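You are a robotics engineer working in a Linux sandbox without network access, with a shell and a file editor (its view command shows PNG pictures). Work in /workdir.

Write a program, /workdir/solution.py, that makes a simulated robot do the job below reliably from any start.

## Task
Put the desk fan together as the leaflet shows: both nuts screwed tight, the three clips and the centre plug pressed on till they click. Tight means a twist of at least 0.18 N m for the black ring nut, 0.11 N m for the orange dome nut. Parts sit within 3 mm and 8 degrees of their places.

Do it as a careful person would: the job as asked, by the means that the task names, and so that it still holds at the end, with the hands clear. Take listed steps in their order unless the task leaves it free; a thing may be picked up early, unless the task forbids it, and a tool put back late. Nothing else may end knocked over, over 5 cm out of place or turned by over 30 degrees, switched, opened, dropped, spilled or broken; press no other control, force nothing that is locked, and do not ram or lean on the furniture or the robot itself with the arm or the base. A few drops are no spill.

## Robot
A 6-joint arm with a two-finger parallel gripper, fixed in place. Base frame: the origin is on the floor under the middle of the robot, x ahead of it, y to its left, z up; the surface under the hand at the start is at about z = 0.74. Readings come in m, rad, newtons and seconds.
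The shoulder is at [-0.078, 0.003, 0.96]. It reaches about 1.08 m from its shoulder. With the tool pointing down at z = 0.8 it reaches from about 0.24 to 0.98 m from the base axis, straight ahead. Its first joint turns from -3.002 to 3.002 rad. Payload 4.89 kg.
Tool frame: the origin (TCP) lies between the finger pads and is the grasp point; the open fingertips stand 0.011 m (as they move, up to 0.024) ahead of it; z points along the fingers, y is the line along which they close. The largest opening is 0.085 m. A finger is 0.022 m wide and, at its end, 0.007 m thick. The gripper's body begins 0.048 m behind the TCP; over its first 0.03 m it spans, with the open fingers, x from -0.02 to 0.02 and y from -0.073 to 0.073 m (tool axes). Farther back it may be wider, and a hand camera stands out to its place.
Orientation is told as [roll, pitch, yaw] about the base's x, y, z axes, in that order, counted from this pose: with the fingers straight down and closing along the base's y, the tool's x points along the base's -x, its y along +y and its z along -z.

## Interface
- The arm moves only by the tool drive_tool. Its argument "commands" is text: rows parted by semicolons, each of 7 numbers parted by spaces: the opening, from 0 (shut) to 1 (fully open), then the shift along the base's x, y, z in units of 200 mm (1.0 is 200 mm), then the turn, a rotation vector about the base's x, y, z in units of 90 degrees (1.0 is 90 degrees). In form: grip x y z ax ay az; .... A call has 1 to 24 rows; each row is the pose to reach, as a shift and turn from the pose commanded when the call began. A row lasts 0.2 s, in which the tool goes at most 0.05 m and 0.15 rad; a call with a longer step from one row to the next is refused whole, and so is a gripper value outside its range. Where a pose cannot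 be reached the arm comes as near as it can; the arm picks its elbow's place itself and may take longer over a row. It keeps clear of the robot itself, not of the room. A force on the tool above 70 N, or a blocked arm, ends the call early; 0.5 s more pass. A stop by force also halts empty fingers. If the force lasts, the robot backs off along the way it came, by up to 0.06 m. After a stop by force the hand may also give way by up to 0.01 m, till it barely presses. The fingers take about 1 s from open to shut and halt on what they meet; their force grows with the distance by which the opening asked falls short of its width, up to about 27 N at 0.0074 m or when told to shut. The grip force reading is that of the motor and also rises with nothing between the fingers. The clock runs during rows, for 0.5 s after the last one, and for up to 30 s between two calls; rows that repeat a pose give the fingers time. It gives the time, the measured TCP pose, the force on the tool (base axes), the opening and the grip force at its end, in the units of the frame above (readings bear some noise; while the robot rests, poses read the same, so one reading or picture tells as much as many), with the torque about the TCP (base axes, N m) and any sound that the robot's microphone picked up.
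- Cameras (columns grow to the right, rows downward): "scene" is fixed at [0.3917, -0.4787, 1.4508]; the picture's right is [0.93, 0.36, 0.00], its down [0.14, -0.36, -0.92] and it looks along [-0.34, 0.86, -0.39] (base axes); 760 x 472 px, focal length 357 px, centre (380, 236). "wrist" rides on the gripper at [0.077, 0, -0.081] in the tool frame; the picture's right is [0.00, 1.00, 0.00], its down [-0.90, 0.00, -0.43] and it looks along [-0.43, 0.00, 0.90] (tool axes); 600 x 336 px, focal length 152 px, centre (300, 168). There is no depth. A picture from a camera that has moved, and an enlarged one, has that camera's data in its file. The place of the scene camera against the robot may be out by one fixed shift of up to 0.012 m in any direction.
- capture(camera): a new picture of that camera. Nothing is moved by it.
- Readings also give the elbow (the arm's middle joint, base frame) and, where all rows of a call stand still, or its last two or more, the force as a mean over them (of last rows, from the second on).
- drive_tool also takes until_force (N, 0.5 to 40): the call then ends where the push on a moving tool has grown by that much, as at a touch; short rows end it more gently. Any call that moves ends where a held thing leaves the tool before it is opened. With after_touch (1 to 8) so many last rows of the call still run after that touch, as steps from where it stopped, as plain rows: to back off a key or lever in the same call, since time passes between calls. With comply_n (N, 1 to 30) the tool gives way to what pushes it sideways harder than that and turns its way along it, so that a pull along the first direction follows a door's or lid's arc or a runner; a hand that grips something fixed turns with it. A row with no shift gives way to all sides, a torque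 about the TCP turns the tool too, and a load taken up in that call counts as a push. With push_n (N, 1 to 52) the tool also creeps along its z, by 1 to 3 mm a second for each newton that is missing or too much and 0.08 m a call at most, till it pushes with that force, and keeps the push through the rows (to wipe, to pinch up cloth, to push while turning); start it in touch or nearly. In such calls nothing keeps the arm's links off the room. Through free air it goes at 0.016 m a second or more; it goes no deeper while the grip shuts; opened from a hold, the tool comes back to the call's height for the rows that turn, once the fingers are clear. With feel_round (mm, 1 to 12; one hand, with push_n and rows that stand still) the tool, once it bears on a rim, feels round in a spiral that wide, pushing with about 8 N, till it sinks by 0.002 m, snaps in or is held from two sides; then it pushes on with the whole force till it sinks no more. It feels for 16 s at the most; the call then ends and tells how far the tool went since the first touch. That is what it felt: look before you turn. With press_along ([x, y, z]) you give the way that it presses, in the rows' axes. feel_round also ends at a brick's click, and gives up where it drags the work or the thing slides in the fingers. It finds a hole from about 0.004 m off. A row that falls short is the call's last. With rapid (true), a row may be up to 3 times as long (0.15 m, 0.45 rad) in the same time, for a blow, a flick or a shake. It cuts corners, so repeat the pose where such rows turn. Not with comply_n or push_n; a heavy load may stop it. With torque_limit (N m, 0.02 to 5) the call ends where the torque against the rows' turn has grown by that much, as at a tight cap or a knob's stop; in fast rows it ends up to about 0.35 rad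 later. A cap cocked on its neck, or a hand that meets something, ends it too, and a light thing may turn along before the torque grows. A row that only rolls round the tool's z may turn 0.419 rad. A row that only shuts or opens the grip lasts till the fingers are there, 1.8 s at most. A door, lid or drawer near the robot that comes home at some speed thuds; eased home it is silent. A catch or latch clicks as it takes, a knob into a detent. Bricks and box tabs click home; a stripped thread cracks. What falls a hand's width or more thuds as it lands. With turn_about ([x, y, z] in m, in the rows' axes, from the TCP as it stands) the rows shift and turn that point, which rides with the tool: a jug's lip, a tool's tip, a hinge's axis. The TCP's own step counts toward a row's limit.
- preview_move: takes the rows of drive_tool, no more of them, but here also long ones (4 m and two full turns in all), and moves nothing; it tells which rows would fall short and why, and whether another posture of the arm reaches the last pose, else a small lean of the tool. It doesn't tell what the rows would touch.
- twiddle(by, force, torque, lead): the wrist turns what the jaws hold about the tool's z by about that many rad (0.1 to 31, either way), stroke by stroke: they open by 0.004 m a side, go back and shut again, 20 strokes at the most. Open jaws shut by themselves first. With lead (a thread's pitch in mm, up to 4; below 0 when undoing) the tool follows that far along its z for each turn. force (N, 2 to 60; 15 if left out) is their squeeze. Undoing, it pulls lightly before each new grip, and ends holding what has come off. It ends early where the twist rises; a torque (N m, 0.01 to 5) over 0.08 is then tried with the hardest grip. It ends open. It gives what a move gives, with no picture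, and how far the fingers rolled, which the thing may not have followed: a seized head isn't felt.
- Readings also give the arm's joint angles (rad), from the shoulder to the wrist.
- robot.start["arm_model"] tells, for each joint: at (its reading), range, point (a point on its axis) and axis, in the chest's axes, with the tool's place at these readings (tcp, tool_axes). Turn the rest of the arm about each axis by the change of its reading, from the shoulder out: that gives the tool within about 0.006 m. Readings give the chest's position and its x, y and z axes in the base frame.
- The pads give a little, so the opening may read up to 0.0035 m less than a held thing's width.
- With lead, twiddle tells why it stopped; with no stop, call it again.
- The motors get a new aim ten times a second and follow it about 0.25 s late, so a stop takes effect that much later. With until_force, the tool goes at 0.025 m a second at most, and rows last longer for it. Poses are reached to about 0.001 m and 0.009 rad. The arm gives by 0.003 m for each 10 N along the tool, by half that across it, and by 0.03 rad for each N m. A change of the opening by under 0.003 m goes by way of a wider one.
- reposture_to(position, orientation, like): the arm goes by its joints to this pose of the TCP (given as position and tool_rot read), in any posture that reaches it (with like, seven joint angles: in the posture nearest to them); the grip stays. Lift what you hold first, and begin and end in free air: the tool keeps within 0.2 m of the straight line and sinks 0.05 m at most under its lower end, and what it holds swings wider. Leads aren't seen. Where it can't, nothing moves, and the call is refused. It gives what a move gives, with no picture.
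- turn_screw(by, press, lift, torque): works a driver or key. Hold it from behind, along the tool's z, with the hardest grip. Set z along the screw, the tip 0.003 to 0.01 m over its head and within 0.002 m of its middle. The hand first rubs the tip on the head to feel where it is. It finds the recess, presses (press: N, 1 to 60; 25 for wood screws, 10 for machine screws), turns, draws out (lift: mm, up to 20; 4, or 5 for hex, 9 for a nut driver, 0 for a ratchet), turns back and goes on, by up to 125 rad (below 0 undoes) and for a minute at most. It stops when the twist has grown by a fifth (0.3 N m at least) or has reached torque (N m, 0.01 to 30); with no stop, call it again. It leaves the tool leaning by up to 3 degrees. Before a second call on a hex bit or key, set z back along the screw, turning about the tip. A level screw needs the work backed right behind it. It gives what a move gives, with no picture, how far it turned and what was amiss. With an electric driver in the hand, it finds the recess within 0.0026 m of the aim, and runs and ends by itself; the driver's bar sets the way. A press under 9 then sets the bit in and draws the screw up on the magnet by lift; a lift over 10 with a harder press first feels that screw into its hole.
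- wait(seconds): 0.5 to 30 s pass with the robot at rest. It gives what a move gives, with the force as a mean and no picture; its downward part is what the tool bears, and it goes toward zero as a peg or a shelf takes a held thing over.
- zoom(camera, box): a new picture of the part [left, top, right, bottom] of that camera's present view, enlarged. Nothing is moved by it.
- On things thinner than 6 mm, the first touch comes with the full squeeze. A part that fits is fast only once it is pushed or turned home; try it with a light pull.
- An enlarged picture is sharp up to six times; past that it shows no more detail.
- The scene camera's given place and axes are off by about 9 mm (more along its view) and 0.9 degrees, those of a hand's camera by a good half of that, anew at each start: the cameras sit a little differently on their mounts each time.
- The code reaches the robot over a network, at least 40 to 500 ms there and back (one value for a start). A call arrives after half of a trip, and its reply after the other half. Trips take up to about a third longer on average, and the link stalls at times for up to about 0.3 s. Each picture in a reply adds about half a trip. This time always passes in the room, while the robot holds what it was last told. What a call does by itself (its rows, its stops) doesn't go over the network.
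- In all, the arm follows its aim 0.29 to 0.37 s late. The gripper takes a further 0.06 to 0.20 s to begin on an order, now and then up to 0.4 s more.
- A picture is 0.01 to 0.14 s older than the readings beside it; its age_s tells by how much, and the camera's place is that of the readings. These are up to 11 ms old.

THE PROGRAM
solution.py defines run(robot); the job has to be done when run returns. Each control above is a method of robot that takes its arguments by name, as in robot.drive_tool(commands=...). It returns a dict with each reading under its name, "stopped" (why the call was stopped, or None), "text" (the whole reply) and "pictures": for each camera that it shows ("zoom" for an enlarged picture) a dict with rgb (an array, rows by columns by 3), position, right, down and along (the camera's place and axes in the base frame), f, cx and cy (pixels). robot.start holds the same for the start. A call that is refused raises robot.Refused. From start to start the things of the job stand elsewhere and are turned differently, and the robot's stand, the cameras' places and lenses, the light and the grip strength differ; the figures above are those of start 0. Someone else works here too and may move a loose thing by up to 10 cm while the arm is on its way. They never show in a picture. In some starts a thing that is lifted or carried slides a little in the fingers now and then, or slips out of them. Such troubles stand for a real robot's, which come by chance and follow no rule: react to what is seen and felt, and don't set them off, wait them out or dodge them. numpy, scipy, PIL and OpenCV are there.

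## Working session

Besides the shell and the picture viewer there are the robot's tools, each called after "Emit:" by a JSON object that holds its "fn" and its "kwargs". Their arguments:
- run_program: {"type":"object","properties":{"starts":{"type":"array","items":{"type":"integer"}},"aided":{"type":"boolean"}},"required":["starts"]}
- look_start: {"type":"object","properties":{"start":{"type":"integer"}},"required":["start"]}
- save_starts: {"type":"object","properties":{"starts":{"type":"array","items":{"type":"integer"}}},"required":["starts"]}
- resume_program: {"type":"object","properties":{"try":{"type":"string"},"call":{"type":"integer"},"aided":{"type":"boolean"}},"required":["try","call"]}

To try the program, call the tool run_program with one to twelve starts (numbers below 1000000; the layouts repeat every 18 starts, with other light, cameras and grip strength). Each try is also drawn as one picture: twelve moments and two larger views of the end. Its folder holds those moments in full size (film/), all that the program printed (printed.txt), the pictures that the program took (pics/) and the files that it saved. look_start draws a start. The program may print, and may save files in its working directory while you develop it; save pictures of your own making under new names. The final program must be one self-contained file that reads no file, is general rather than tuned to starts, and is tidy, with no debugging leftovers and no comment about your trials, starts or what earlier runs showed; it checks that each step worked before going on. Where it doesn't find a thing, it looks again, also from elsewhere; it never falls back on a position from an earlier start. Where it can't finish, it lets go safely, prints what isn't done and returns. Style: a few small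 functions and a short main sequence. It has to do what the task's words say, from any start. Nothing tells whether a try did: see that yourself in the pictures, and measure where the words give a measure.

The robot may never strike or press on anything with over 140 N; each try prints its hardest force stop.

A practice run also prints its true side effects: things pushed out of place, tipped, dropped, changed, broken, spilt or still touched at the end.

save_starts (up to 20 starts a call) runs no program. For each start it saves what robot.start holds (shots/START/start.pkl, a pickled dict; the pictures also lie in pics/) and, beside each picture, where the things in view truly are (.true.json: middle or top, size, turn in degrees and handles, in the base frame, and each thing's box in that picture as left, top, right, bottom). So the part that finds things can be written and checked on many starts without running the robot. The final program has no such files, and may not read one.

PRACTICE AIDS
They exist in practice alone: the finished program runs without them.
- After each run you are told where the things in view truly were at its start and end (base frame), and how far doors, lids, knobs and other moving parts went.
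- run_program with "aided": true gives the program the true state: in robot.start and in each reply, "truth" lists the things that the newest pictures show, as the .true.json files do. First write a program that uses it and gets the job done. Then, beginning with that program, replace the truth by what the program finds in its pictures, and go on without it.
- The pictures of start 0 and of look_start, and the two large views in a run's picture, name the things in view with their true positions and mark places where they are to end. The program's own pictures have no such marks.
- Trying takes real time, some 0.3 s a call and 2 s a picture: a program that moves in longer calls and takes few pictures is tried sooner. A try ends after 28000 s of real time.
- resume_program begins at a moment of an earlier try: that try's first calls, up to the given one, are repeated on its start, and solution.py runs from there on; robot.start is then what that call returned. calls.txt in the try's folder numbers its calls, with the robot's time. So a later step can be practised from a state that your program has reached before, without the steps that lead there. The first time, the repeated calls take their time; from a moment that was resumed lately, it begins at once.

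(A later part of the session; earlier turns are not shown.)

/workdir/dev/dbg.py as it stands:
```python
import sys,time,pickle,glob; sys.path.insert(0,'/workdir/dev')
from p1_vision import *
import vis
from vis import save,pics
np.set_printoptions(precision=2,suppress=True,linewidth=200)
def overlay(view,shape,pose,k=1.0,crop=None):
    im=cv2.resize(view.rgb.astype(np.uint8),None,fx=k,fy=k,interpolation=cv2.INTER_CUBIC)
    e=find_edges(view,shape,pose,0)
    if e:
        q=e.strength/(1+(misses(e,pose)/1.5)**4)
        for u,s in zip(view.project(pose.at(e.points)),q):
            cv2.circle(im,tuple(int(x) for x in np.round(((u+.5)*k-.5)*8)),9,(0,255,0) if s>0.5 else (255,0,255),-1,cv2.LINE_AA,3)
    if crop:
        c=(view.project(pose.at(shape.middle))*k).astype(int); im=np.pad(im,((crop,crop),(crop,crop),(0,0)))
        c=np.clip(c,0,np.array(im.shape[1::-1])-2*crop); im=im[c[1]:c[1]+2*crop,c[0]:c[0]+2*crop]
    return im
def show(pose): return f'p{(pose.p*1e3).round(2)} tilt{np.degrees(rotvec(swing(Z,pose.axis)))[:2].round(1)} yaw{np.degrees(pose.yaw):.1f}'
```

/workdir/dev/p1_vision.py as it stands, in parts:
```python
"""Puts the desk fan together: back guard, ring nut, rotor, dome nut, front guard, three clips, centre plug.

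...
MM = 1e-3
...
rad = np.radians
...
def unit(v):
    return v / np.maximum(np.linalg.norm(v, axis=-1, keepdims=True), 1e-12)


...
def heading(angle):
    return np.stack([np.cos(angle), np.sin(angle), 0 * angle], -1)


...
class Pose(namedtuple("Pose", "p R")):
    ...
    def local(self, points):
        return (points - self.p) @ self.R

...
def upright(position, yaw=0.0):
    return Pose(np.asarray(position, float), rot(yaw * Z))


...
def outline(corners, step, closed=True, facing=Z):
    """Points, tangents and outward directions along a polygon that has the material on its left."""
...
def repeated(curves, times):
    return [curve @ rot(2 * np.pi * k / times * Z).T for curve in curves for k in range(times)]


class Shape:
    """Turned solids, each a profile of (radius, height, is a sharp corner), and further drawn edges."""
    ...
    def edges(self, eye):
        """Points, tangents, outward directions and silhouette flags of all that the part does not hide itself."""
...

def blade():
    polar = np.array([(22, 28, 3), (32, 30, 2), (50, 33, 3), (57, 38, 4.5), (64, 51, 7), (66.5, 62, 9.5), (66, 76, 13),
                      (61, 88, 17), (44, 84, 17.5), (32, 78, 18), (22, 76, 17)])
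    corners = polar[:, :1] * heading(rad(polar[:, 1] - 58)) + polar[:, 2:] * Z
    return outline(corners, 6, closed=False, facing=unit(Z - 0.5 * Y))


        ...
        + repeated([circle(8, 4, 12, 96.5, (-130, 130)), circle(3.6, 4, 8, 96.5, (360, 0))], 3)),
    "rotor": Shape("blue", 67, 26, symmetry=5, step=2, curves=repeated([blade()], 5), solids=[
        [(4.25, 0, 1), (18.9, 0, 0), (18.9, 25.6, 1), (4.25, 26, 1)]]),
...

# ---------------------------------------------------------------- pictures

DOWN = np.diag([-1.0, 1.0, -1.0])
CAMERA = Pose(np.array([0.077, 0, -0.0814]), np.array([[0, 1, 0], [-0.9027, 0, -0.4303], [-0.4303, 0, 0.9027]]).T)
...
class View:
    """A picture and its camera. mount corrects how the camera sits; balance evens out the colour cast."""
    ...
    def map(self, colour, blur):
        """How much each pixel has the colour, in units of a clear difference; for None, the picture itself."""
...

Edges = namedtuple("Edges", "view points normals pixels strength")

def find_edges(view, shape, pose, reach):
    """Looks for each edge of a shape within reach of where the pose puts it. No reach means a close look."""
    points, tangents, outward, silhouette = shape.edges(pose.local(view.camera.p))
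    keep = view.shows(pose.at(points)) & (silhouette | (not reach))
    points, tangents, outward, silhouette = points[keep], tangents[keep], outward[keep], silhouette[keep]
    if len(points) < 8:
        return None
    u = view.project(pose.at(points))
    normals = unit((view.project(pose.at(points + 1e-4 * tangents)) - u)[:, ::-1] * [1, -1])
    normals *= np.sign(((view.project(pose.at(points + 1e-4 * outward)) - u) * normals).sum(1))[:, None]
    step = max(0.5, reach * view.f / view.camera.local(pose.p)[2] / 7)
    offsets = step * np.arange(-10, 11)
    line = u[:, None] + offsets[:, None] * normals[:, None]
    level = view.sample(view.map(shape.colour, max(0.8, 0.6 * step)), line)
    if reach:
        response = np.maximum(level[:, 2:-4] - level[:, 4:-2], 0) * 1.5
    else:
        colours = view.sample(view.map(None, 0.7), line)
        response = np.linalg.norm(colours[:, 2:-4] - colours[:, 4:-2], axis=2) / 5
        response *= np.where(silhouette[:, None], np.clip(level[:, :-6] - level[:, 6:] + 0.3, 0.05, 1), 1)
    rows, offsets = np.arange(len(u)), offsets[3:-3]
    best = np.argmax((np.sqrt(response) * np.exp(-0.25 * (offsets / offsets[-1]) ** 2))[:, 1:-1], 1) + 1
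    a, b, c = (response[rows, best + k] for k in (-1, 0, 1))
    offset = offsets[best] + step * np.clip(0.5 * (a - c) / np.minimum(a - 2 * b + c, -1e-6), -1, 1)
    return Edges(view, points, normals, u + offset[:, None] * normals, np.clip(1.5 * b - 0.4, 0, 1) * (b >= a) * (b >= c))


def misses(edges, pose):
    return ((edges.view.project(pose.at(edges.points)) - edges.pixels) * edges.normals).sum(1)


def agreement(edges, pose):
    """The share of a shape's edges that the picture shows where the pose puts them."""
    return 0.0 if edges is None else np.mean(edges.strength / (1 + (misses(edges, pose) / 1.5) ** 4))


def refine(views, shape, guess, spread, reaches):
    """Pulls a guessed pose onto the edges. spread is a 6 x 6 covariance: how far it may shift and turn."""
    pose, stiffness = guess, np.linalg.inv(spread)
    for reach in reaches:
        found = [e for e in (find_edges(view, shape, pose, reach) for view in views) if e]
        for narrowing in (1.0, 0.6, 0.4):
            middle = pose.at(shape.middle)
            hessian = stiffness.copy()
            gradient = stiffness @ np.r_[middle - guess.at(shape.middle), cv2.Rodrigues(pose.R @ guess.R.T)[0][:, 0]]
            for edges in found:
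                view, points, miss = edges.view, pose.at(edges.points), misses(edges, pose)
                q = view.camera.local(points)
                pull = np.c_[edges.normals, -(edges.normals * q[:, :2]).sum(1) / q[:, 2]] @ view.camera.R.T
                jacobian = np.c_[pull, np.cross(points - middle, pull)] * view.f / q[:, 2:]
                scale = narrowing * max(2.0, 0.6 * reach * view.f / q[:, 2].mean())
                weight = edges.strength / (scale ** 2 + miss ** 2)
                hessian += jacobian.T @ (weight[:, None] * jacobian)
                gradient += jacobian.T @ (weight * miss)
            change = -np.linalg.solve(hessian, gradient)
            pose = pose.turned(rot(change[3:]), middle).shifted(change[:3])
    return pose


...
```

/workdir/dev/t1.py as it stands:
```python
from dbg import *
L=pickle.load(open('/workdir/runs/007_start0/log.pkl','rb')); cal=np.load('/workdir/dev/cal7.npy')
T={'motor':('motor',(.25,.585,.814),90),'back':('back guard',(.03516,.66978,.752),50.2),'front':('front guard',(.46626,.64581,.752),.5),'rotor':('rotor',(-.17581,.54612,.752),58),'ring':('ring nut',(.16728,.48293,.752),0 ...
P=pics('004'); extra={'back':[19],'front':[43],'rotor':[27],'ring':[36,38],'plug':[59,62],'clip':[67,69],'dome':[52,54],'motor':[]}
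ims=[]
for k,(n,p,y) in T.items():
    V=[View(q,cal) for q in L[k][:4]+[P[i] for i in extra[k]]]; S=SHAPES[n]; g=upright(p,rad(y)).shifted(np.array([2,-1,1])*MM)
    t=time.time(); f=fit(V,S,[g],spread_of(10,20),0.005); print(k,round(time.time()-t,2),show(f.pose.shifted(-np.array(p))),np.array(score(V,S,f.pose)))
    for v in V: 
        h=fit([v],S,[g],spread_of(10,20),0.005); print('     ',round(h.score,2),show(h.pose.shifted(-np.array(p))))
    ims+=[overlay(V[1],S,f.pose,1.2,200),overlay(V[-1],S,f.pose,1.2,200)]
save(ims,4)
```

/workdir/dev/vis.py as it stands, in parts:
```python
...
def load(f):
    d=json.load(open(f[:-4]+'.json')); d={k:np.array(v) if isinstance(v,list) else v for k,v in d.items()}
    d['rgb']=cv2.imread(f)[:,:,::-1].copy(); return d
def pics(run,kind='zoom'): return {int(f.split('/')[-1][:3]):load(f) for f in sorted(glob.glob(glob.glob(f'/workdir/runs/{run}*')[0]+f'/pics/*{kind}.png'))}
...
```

View /workdir/start0/pics/000_scene.png

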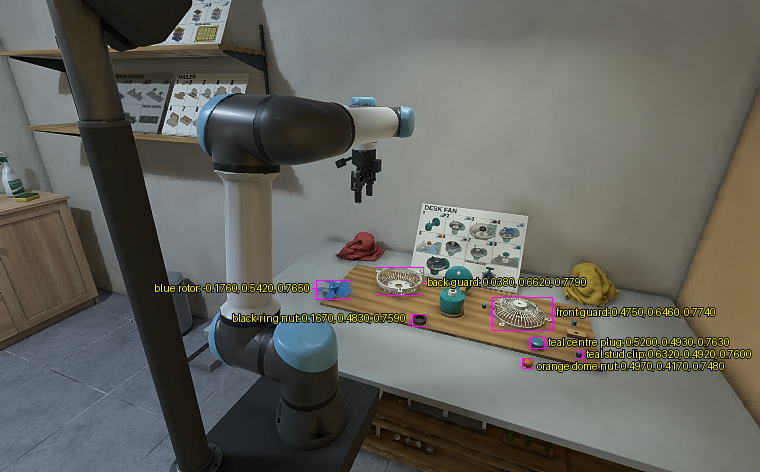

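```bash
cd /workdir/dev && python3 t1.py && cat ../solution.py | tail -30 && cat ../runs/010_start0/calls.txt | cut -c1-150 | head -60
```

```text
motor 0.23 p[ 0.18 -0.29 -0.28] tilt[ 0.2 -0. ] yaw89.4 [0.62 0.72 0.72 0.82]
      0.61 p[-1.06 -2.02 -0.68] tilt[ 5. -3.] yaw89.3
      0.76 p[ 0.55 -0.07  0.23] tilt[ 0.2 -0.6] yaw92.2
      0.73 p[ 0.3  -0.27 -0.06] tilt[0.2 0.4] yaw89.1
      0.3 p[1.36 6.33 6.48] tilt[ 0.4 -0. ] yaw82.8
back 0.32 p[ 0.01  0.02 -0.13] tilt[0. 0.] yaw50.0 [0.82 0.86 0.82 0.93 0.93]
      0.82 p[ 0.04 -0.02 -0.16] tilt[ 0.  -0.1] yaw49.9
      0.85 p[ 0.28  0.07 -0.35] tilt[0.1 0. ] yaw50.0
      0.84 p[-0.08  0.11 -0.1 ] tilt[0.  0.1] yaw50.0
      0.92 p[-0.06  0.   -0.21] tilt[-0.1 -0. ] yaw50.0
      0.93 p[ 0.09  0.05 -0.2 ] tilt[-0.1 -0.1] yaw50.0
front 0.27 p[-0.01 -0.13 -0.12] tilt[-0.1  0. ] yaw0.6 [0.74 0.73 0.73 0.62 0.8 ]
      0.75 p[-0.17 -0.31  0.03] tilt[-0.1  0.1] yaw0.6
      0.72 p[-0.01  0.16 -0.29] tilt[-0.1  0. ] yaw0.4
      0.76 p[-0.06 -0.28 -0.26] tilt[-0.1  0.2] yaw0.8
      0.66 p[0.04 0.44 0.06] tilt[ 0.4 -0. ] yaw0.8
      0.82 p[ 0.09 -0.04 -0.18] tilt[-0. -0.] yaw0.6
rotor 0.26 p[-0.21  0.19 -0.05] tilt[1.  0.3] yaw56.9 [0.51 0.46 0.54 0.6  0.57]
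      0.52 p[ 0.18 -0.88  0.65] tilt[ 0.4 -0.6] yaw57.3
      0.48 p[ 1.17 -0.48  1.17] tilt[0.7 0.4] yaw57.4
      0.54 p[-0.14 -0.21 -0.09] tilt[-0.3  0.8] yaw56.9
      0.57 p[-0.08 -0.33  1.51] tilt[-0.   0.1] yaw56.9
      0.57 p[-0.38  0.35  0.97] tilt[0.8 1. ] yaw57.0
ring 0.22 p[-0.04 -0.07 -0.05] tilt[-0.5  0.2] yaw-17.7 [0.4  0.44 0.62 0.49]
      0.19 p[-5.75 -0.91  5.97] tilt[0.6 2.5] yaw5.2
      0.55 p[-1.49 -5.03  2.01] tilt[-1.   0.2] yaw-17.6
      0.62 p[-0.08 -0.01 -0.02] tilt[-0.1  0.4] yaw10.0
      0.39 p[-3.   -4.38  4.43] tilt[-2.3  1. ] yaw-8.6
plug 0.24 p[0.08 0.23 0.21] tilt[ 1.1 -0.3] yaw1.2 [0.5  0.7  0.63 0.65]
      0.89 p[ 0.51  0.06 -1.08] tilt[0.1 0. ] yaw-3.6
      0.7 p[-0.13 -0.49  0.78] tilt[ 2.  -0.6] yaw8.0
      0.95 p[-0.28 -0.78 -0.52] tilt[-3.   1.1] yaw0.0
      0.32 p[-0.36 -0.54  0.52] tilt[ 0.3 -0.4] yaw1.4
clip 0.25 p[-0.17 -0.19 -0.15] tilt[-0.7  0.5] yaw-0.4 [0.74 0.7  0.85 0.59]
      0.53 p[-9.98 -0.86  5.71] tilt[ 0.6 -0.1] yaw5.9
      0.7 p[-5.69 -5.32  2.31] tilt[ 0.5 -0.1] yaw-11.0
      0.79 p[-0.58  0.29 -3.32] tilt[1.7 1.8] yaw-0.9
      0.4 p[-2.57 -2.22  1.97] tilt[-1.6  1.5] yaw16.0
dome 0.26 p[ 0.25  0.34 -0.64] tilt[ 2.4 -1.9] yaw-10.3 [0.61 0.44 0.29 0.46]
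      0.71 p[-2.47  1.07  2.77] tilt[1.7 2.2] yaw3.4
      0.42 p[-0.44 -1.69  0.92] tilt[-1.1  0.8] yaw1.1
      0.29 p[-1.82 -0.49  0.66] tilt[-0.8 10.3] yaw-0.1
      0.66 p[-2.5  -2.35  1.82] tilt[-0.6  2. ] yaw7.6
def settle(a,p,R,tol=0.0005,n=4):
    for i in range(n):
        e=p-a.p
        if np.linalg.norm(e[:2])<tol and abs(e[2])<2*tol: break
        a.rows([(a.p+0.7*e,a.R)],a.g)
    print('  settle',i,(p-a.p)*1e3)
def pick(a,c,ztip,w,yaw,extra=0.014,h=0.9):
    R=Rz(yaw)@R0; p=np.array([c[0],c[1],ztip+TIP(w)])
    a.hop(p+Z*0.015,R,h=h,g=G(w+extra),hold=0); a.go(p,R,hold=0); settle(a,p,R)
    a.grip(0); a.say('closed'); return a.p-[c[0],c[1],0],a.R
def down(a,dz,v=0.002,**kw):
    a.rows([(a.p-Z*dz*(i+1)/n,a.R) for n in [int(np.ceil(dz/v))] for i in range(n)],a.g,**kw); a.say('down')
def run(robot):
    a=Arm(robot)
    B=np.array([0.03516,0.66978,0]); ga=D(50.2-120-40)
    off,R=pick(a,B+0.0839*E(ga),0.792-0.0095,0.003,ga-np.pi/2,h=0.87)
    turn=D(-90)-D(50.2-120)
    R2=Rz(turn)@R; p2=M+0.0839*E(ga+turn)+Rz(turn)@off+Z*(0.814-0.752)
    a.hop(p2+Z*0.075,R2,h=p2[2]+0.075,v=0.025); a.say('over')
    a.go(p2+Z*0.019,R2,v=0.02,hold=0); settle(a,p2+Z*0.019,R2); a.say('near'); zoomat(a,M+Z*0.84,0.1)
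    down(a,0.021,until_force=6); print(p2)
    zoomat(a,M+Z*0.84,0.1)
    a.grip(G(0.016)); a.say('open'); a.go(a.p+Z*0.05); zoomat(a,M+Z*0.84,0.1)
    off,R=pick(a,(0.16728,0.48293),0.757,0.043,D(60),h=0.91)
    a.go(a.p+Z*0.02); zoomat(a,a.p-Z*0.02,0.06)
    p2=M+off+Z*(0.817-0.752)
    a.hop(p2+Z*0.07,R,h=p2[2]+0.07,v=0.03); a.say('over')
    a.go(p2+Z*0.015,R,v=0.02,hold=0); settle(a,p2+Z*0.015,R); a.say('near'); zoomat(a,a.p-Z*0.02,0.06)
    down(a,0.012,v=0.001,until_force=5); print(p2); zoomat(a,a.p-Z*0.02,0.06)
    a.take(robot.twiddle(by=6.3,force=15,torque=0.25,lead=2)); a.say('twiddle'); zoomat(a,a.p-Z*0.02,0.06)
1 6.4 s drive_tool
2 7.4 s drive_tool
3 8.4 s drive_tool
4 9.7 s drive_tool
5 13.9 s drive_tool
6 15.3 s drive_tool
7 16.2 s drive_tool
8 17.2 s drive_tool
9 18.2 s drive_tool
10 19.2 s drive_tool
11 19.3 s zoom
12 22.4 s drive_tool
13 22.6 s zoom
14 24.9 s drive_tool
15 26.2 s drive_tool
16 26.4 s zoom
17 30.9 s drive_tool
18 31.8 s drive_tool
19 33.8 s drive_tool
20 35.0 s drive_tool
21 35.1 s zoom
22 38.2 s drive_tool
23 39.6 s drive_tool
24 40.5 s drive_tool
25 41.5 s drive_tool
26 42.5 s drive_tool
27 43.4 s drive_tool
28 43.6 s zoom
29 45.3 s drive_tool
30 45.5 s zoom
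31 75.8 s twiddle
32 76.0 s zoom
```

View /tmp/m.png

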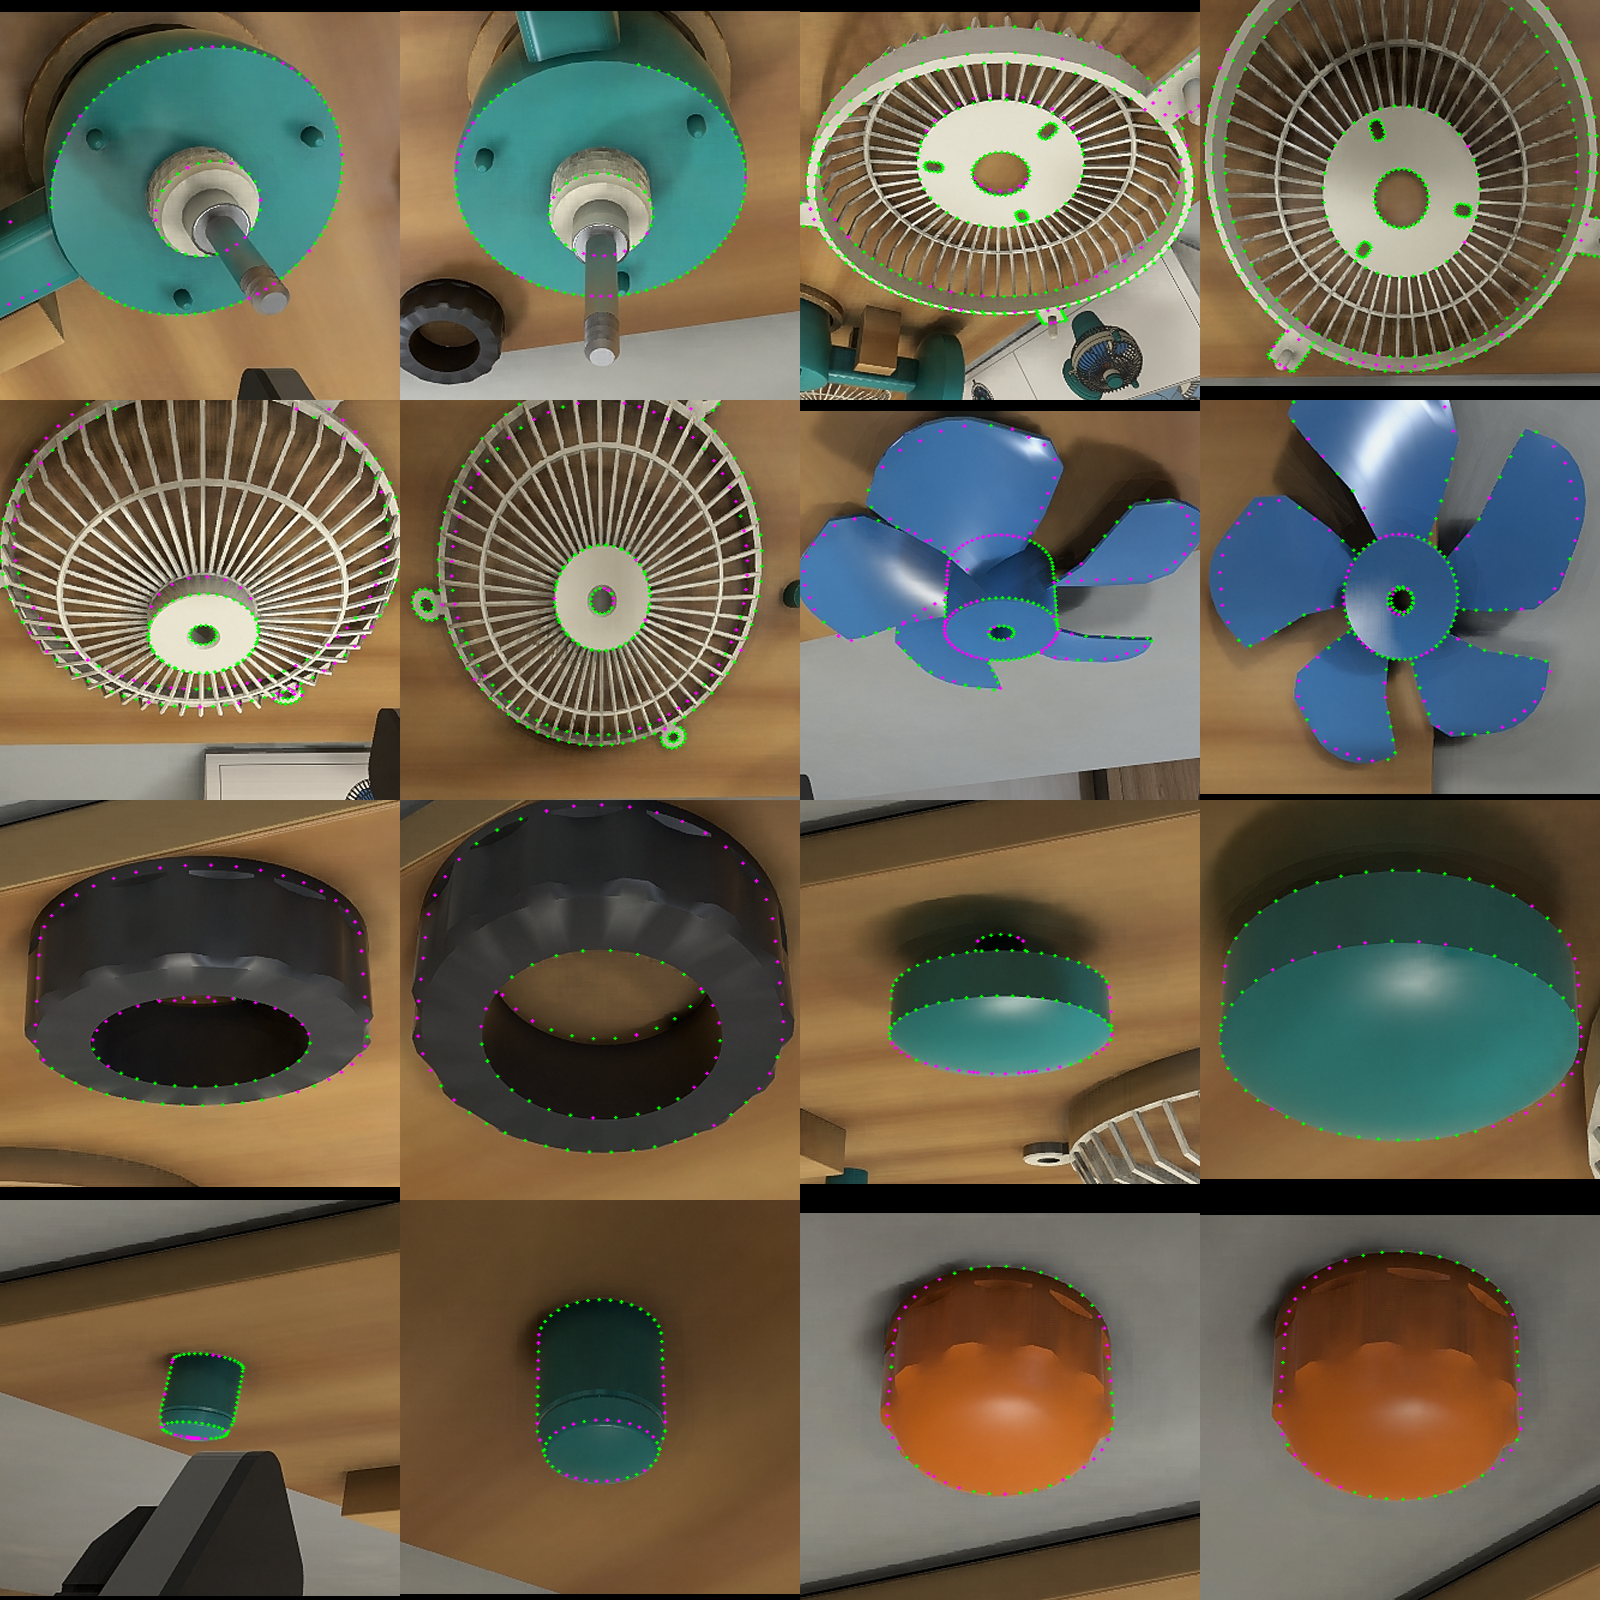

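```bash
cd /workdir/dev && python3 - <<'E'
import re
s=open('p1_vision.py').read()
s=s.replace('Edges = namedtuple("Edges", "view points normals pixels strength")','Edges = namedtuple("Edges", "view points normals pixels strength grain")')
s=s.replace('''    step = max(0.5, reach * view.f / view.camera.local(pose.p)[2] / 7)
''','''    scale = view.f / view.camera.local(pose.p)[2]
    grain = max(1.0, 0.25 * MM * scale)
    step = max(0.5 * grain, reach * scale / 7)
''')
s=s.replace("view.map(None, 0.7)","view.map(None, 0.7 * grain)")
s=s.replace('''    return Edges(view, points, normals, u + offset[:, None] * normals, np.clip(1.5 * b - 0.4, 0, 1) * (b >= a) * (b >= c))''','''    strength = np.clip(1.5 * b - 0.4, 0, 1) * (b >= a) * (b >= c)
    return Edges(view, points, normals, u + offset[:, None] * normals, strength, grain)''')
s=s.replace("(misses(edges, pose) / 1.5) ** 4","(misses(edges, pose) / 1.5 / edges.grain) ** 4")
s=s.replace("max(2.0, 0.6 * reach","max(2 * edges.grain, 0.6 * reach")
open('p1_vision.py','w').write(s)
s=open('dbg.py').read().replace("misses(e,pose)/1.5","misses(e,pose)/1.5/e.grain"); open('dbg.py','w').write(s)
E
cat > t2.py <<'E'
from dbg import *
L=pickle.load(open('/workdir/runs/007_start0/log.pkl','rb')); cal=np.load('/workdir/dev/cal7.npy')
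T={'rotor':('rotor',(-.17581,.54612,.752),58),'ring':('ring nut',(.16728,.48293,.752),0),'plug':('plug',(.52026,.49259,.752),0),'clip':('clip',(.63228,.49169,.752),0),'dome':('dome nut',(.49706,.41694,.74),0)}
P=pics('004'); extra={'rotor':[27],'ring':[36,38],'plug':[59,62],'clip':[67,69],'dome':[52,54]}
def bl(x):
    c=x.reshape(-1,3); return outline(c,3,closed=False,facing=unit(Z-0.5*Y))
polar = np.array([(22, 28, 3), (32, 30, 2), (50, 33, 3), (57, 38, 4.5), (64, 51, 7), (66.5, 62, 9.5), (66, 76, 13),(61, 88, 17), (44, 84, 17.5), (32, 78, 18), (22, 76, 17)])
c0 = polar[:, :1]*1.01 * heading(rad(polar[:, 1] - 57)) + polar[:, 2:] * Z
Ms={'ring':([14.35,22,1.5,22.7,12.5,22,14,14.35],lambda x:Shape('black',22,14,step=2,solids=[[(x[0],0,1),(x[1],0,0),(x[3],x[2],0),(x[3],x[4],0),(x[5],x[6],0),(x[7],x[6],1)]])),
'dome':([13.4,1.5,13.9,12,11.5,13.8,16.2,17],lambda x:Shape('orange',13.6,17,step=1.2,solids=[[(0,12,0),(4.3,12,0),(4.3,0,1),(x[0],0,0),(x[2],x[1],0),(x[2],x[3],0),(x[4],x[5],0),(6,x[6],0),(0,x[7],0)]])),
'clip':([7,7.1,11.6,6.3,14.4,16],lambda x:Shape('teal',7,16,step=1,solids=[[(0,12,0),(3.2,12,0),(3.2,0,1),(x[0],0,0),(x[1],x[2],0),(x[3],x[4],1),(0,x[5],0)]])),
'plug':([4.5,5,10,19.5,18,20.6,22],lambda x:Shape('teal',19.5,22,step=2,solids=[[(0,0,0),(x[0],0,0),(x[1],x[2],0),(x[3],x[2],0),(x[3],x[4],1),(12,x[5],0),(0,x[6],0)]])),
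'rotor':(c0.ravel(),lambda x:Shape('blue',67,26,curves=repeated([bl(x)],5),solids=[[(4.25,0,1),(18.9,0,0),(18.9,25.6,1),(4.25,26,1)]]))}
def cost(V,S,g):
    t=0
    for v in V:
        e=find_edges(v,S,g,0); t+=np.mean(e.strength/(1+(misses(e,g)/1.5/e.grain)**2))
    return t/len(V)
for k in sys.argv[1:]:
    n,p,y=T[k]; V=[View(q,cal) for q in L[k][:4]+[P[i] for i in extra[k]]]; g=upright(p,rad(y)); x,f=Ms[k]; x=np.array(x,float)
    best=cost(V,f(x),g); print(k,best)
    for st in (0.8,0.4,0.4,0.2,0.2,0.1) if k=='rotor' else (0.3,0.15,0.15,0.07):
        for i in range(len(x)):
            for sg in (1,-1):
                while True:
                    y=x.copy(); y[i]+=sg*st; c=cost(V,f(y),g)
                    if c>best+1e-4: best,x=c,y
                    else: break
    print(k,best,(x.reshape(-1,3) if k=='rotor' else x).round(1).tolist())
E
(python3 t2.py ring dome clip plug & python3 t2.py rotor; wait)
```

```text
ring 0.47869973424249523
ring 0.695658454380701 [14.5, 23.1, 0.7, 22.7, 12.6, 21.2, 13.8, 14.4]
dome 0.34958515213001845
dome 0.5948154469188591 [13.8, 1.6, 13.3, 11.7, 11.4, 13.8, 16.2, 17.0]
clip 0.6445368051526712
clip 0.7247523398517571 [7.2, 7.1, 12.2, 6.1, 14.4, 16.0]
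plug 0.6948534679417374
plug 0.7811844144388016 [3.6, 4.8, 9.9, 19.4, 17.7, 21.5, 22.0]
rotor 0.3203040791561127
rotor 0.6643093044801687 [[16.0, -10.0, 3.8], [28.0, -16.3, 4.4], [41.3, -21.3, 2.8], [54.4, -23.1, 4.5], [65.1, -6.8, 7.1], [70.9, 6.1, 10.3], [63.4, 21.7, 13.0], [49.2, 30.9, 18.6], [41.9, 20.2, 16.7], [31.4, 11.6, 17.2], [21.7, 7.2, 17.1]]
```

```bash
cd /workdir/dev && python3 - <<'E'
s=open('p1_vision.py').read()
a=s.index('def blade():'); b=s.index('SLOT = ')
s=s[:a]+s[b:]
s=s.replace('TAB = [','''BLADE = [(19, -11.5, 4), (28, -16.3, 4.2), (41.3, -21.3, 3.5), (54.4, -23.1, 4.5), (65.1, -6.8, 7.1), (69.5, 6.1, 10.3),
         (63.4, 21.7, 13), (49.2, 30.9, 18.6), (41.9, 20.2, 17), (31.4, 11.6, 17.2), (21.7, 7.2, 17.1)]
TAB = [''')
a=s.index('    "rotor": Shape'); b=s.index('}\n\n# ---------------------------------------------------------------- pictures')
s=s[:a]+'''    "rotor": Shape("blue", 69, 26, symmetry=5, step=2, solids=[[(4.25, 20, 0), (18.9, 20, 0), (18.9, 25.6, 1), (4.25, 26, 1)]],
                   curves=repeated([outline(BLADE, 6, False, unit(Z - 0.5 * Y))], 5)),
    "ring nut": Shape("black", 23, 14, step=3, solids=[
        [(14.45, 0, 1), (22.9, 0.4, 0), (22.7, 12.6, 0), (21.2, 13.8, 0), (14.4, 13.8, 1)]]),
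    "dome nut": Shape("orange", 14, 17, step=2, solids=[
        [(0, 12, 0), (4.3, 12, 0), (4.3, 0, 1), (13.8, 0.2, 0), (13.7, 11.7, 0), (11.4, 13.8, 0), (6, 16.2, 0),
         (0, 17, 0)]]),
    "clip": Shape("teal", 7.2, 16, step=1.2, solids=[
        [(0, 12, 0), (3.2, 12, 0), (3.2, 0, 1), (7.15, 0, 0), (7.15, 12.2, 0), (6.1, 14.4, 1), (0, 16, 0)]]),
    "plug": Shape("teal", 19.5, 22, step=2.5, solids=[
        [(0, 0, 0), (4, 0, 0), (4.9, 9.9, 0), (19.4, 9.9, 0), (19.4, 17.8, 1), (12, 21, 0), (0, 22, 0)]]),
'''+s[b:]
open('p1_vision.py','w').write(s)
E
sed -i 's/752),58)/752),57)/' t1.py; python3 t1.py | tail -28
```

```text
      0.66 p[0.04 0.44 0.06] tilt[ 0.4 -0. ] yaw0.8
      0.82 p[ 0.09 -0.04 -0.18] tilt[-0. -0.] yaw0.6
rotor 0.31 p[-0.06 -0.06  0.  ] tilt[0.3 0. ] yaw58.0 [0.64 0.55 0.61 0.7  0.66]
      0.66 p[-0.04 -0.55  0.27] tilt[ 0.3 -0.1] yaw57.9
      0.58 p[ 0.62 -0.47  0.72] tilt[0.4 0.2] yaw58.0
      0.63 p[ 0.17 -0.05  0.05] tilt[0.2 0. ] yaw58.0
      0.74 p[-0.12 -0.11  0.55] tilt[ 0.3 -0.1] yaw58.0
      0.7 p[0.   0.07 0.22] tilt[ 0.1 -0.2] yaw58.0
ring 0.3 p[ 0.06  0.04 -0.2 ] tilt[ 0.4 -0.3] yaw-8.3 [0.72 0.65 0.66 0.61]
      0.31 p[-2.22 -0.35  2.64] tilt[ 1.  -0.8] yaw-0.1
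      0.75 p[-0.36 -1.57  0.42] tilt[ 0.6 -0.2] yaw4.6
      0.66 p[-0.06 -0.02 -0.47] tilt[-0.1  0.3] yaw0.6
      0.72 p[-0.34 -0.21  0.3 ] tilt[ 0.2 -0.7] yaw6.5
plug 0.37 p[0.1 0.1 0.2] tilt[ 0.6 -0.3] yaw-2.3 [0.63 0.82 0.97 0.8 ]
      0.71 p[-1.65 -0.32  1.49] tilt[0.  0.1] yaw-15.4
      0.69 p[-0.96 -2.66  1.39] tilt[ 1.  -0.2] yaw-2.6
      1.0 p[-0.31 -1.11  0.46] tilt[-4.3  1.3] yaw0.0
      0.59 p[-1.07 -1.14  1.35] tilt[ 0.4 -0.4] yaw-10.9
clip 0.25 p[-0.17 -0.17 -0.03] tilt[-0.6  0.1] yaw-8.9 [0.71 0.69 0.73 0.72]
      0.45 p[-10.12  -0.96   6.06] tilt[ 0.4 -1.8] yaw11.9
      0.66 p[-5.06 -4.78  2.22] tilt[ 1.1 -1.4] yaw-21.4
      0.85 p[ 0.74 -0.07  0.16] tilt[-0.5 -3.6] yaw-7.0
      0.46 p[-3.4  -2.72  3.01] tilt[ 0.6 -0.2] yaw15.1
dome 0.25 p[ 0.14 -0.11 -0.39] tilt[ 1.3 -0. ] yaw-4.2 [0.72 0.75 0.48 0.66]
      0.57 p[-1.31  0.45  1.37] tilt[0.8 0.5] yaw-7.8
      0.74 p[-0.57 -2.02  1.45] tilt[-0.1  0.6] yaw1.7
      0.51 p[-0.32 -1.18 -2.22] tilt[-5.2  4. ] yaw-1.7
      0.19 p[-3.87 -3.46  3.2 ] tilt[0.3 1.6] yaw10.6
```

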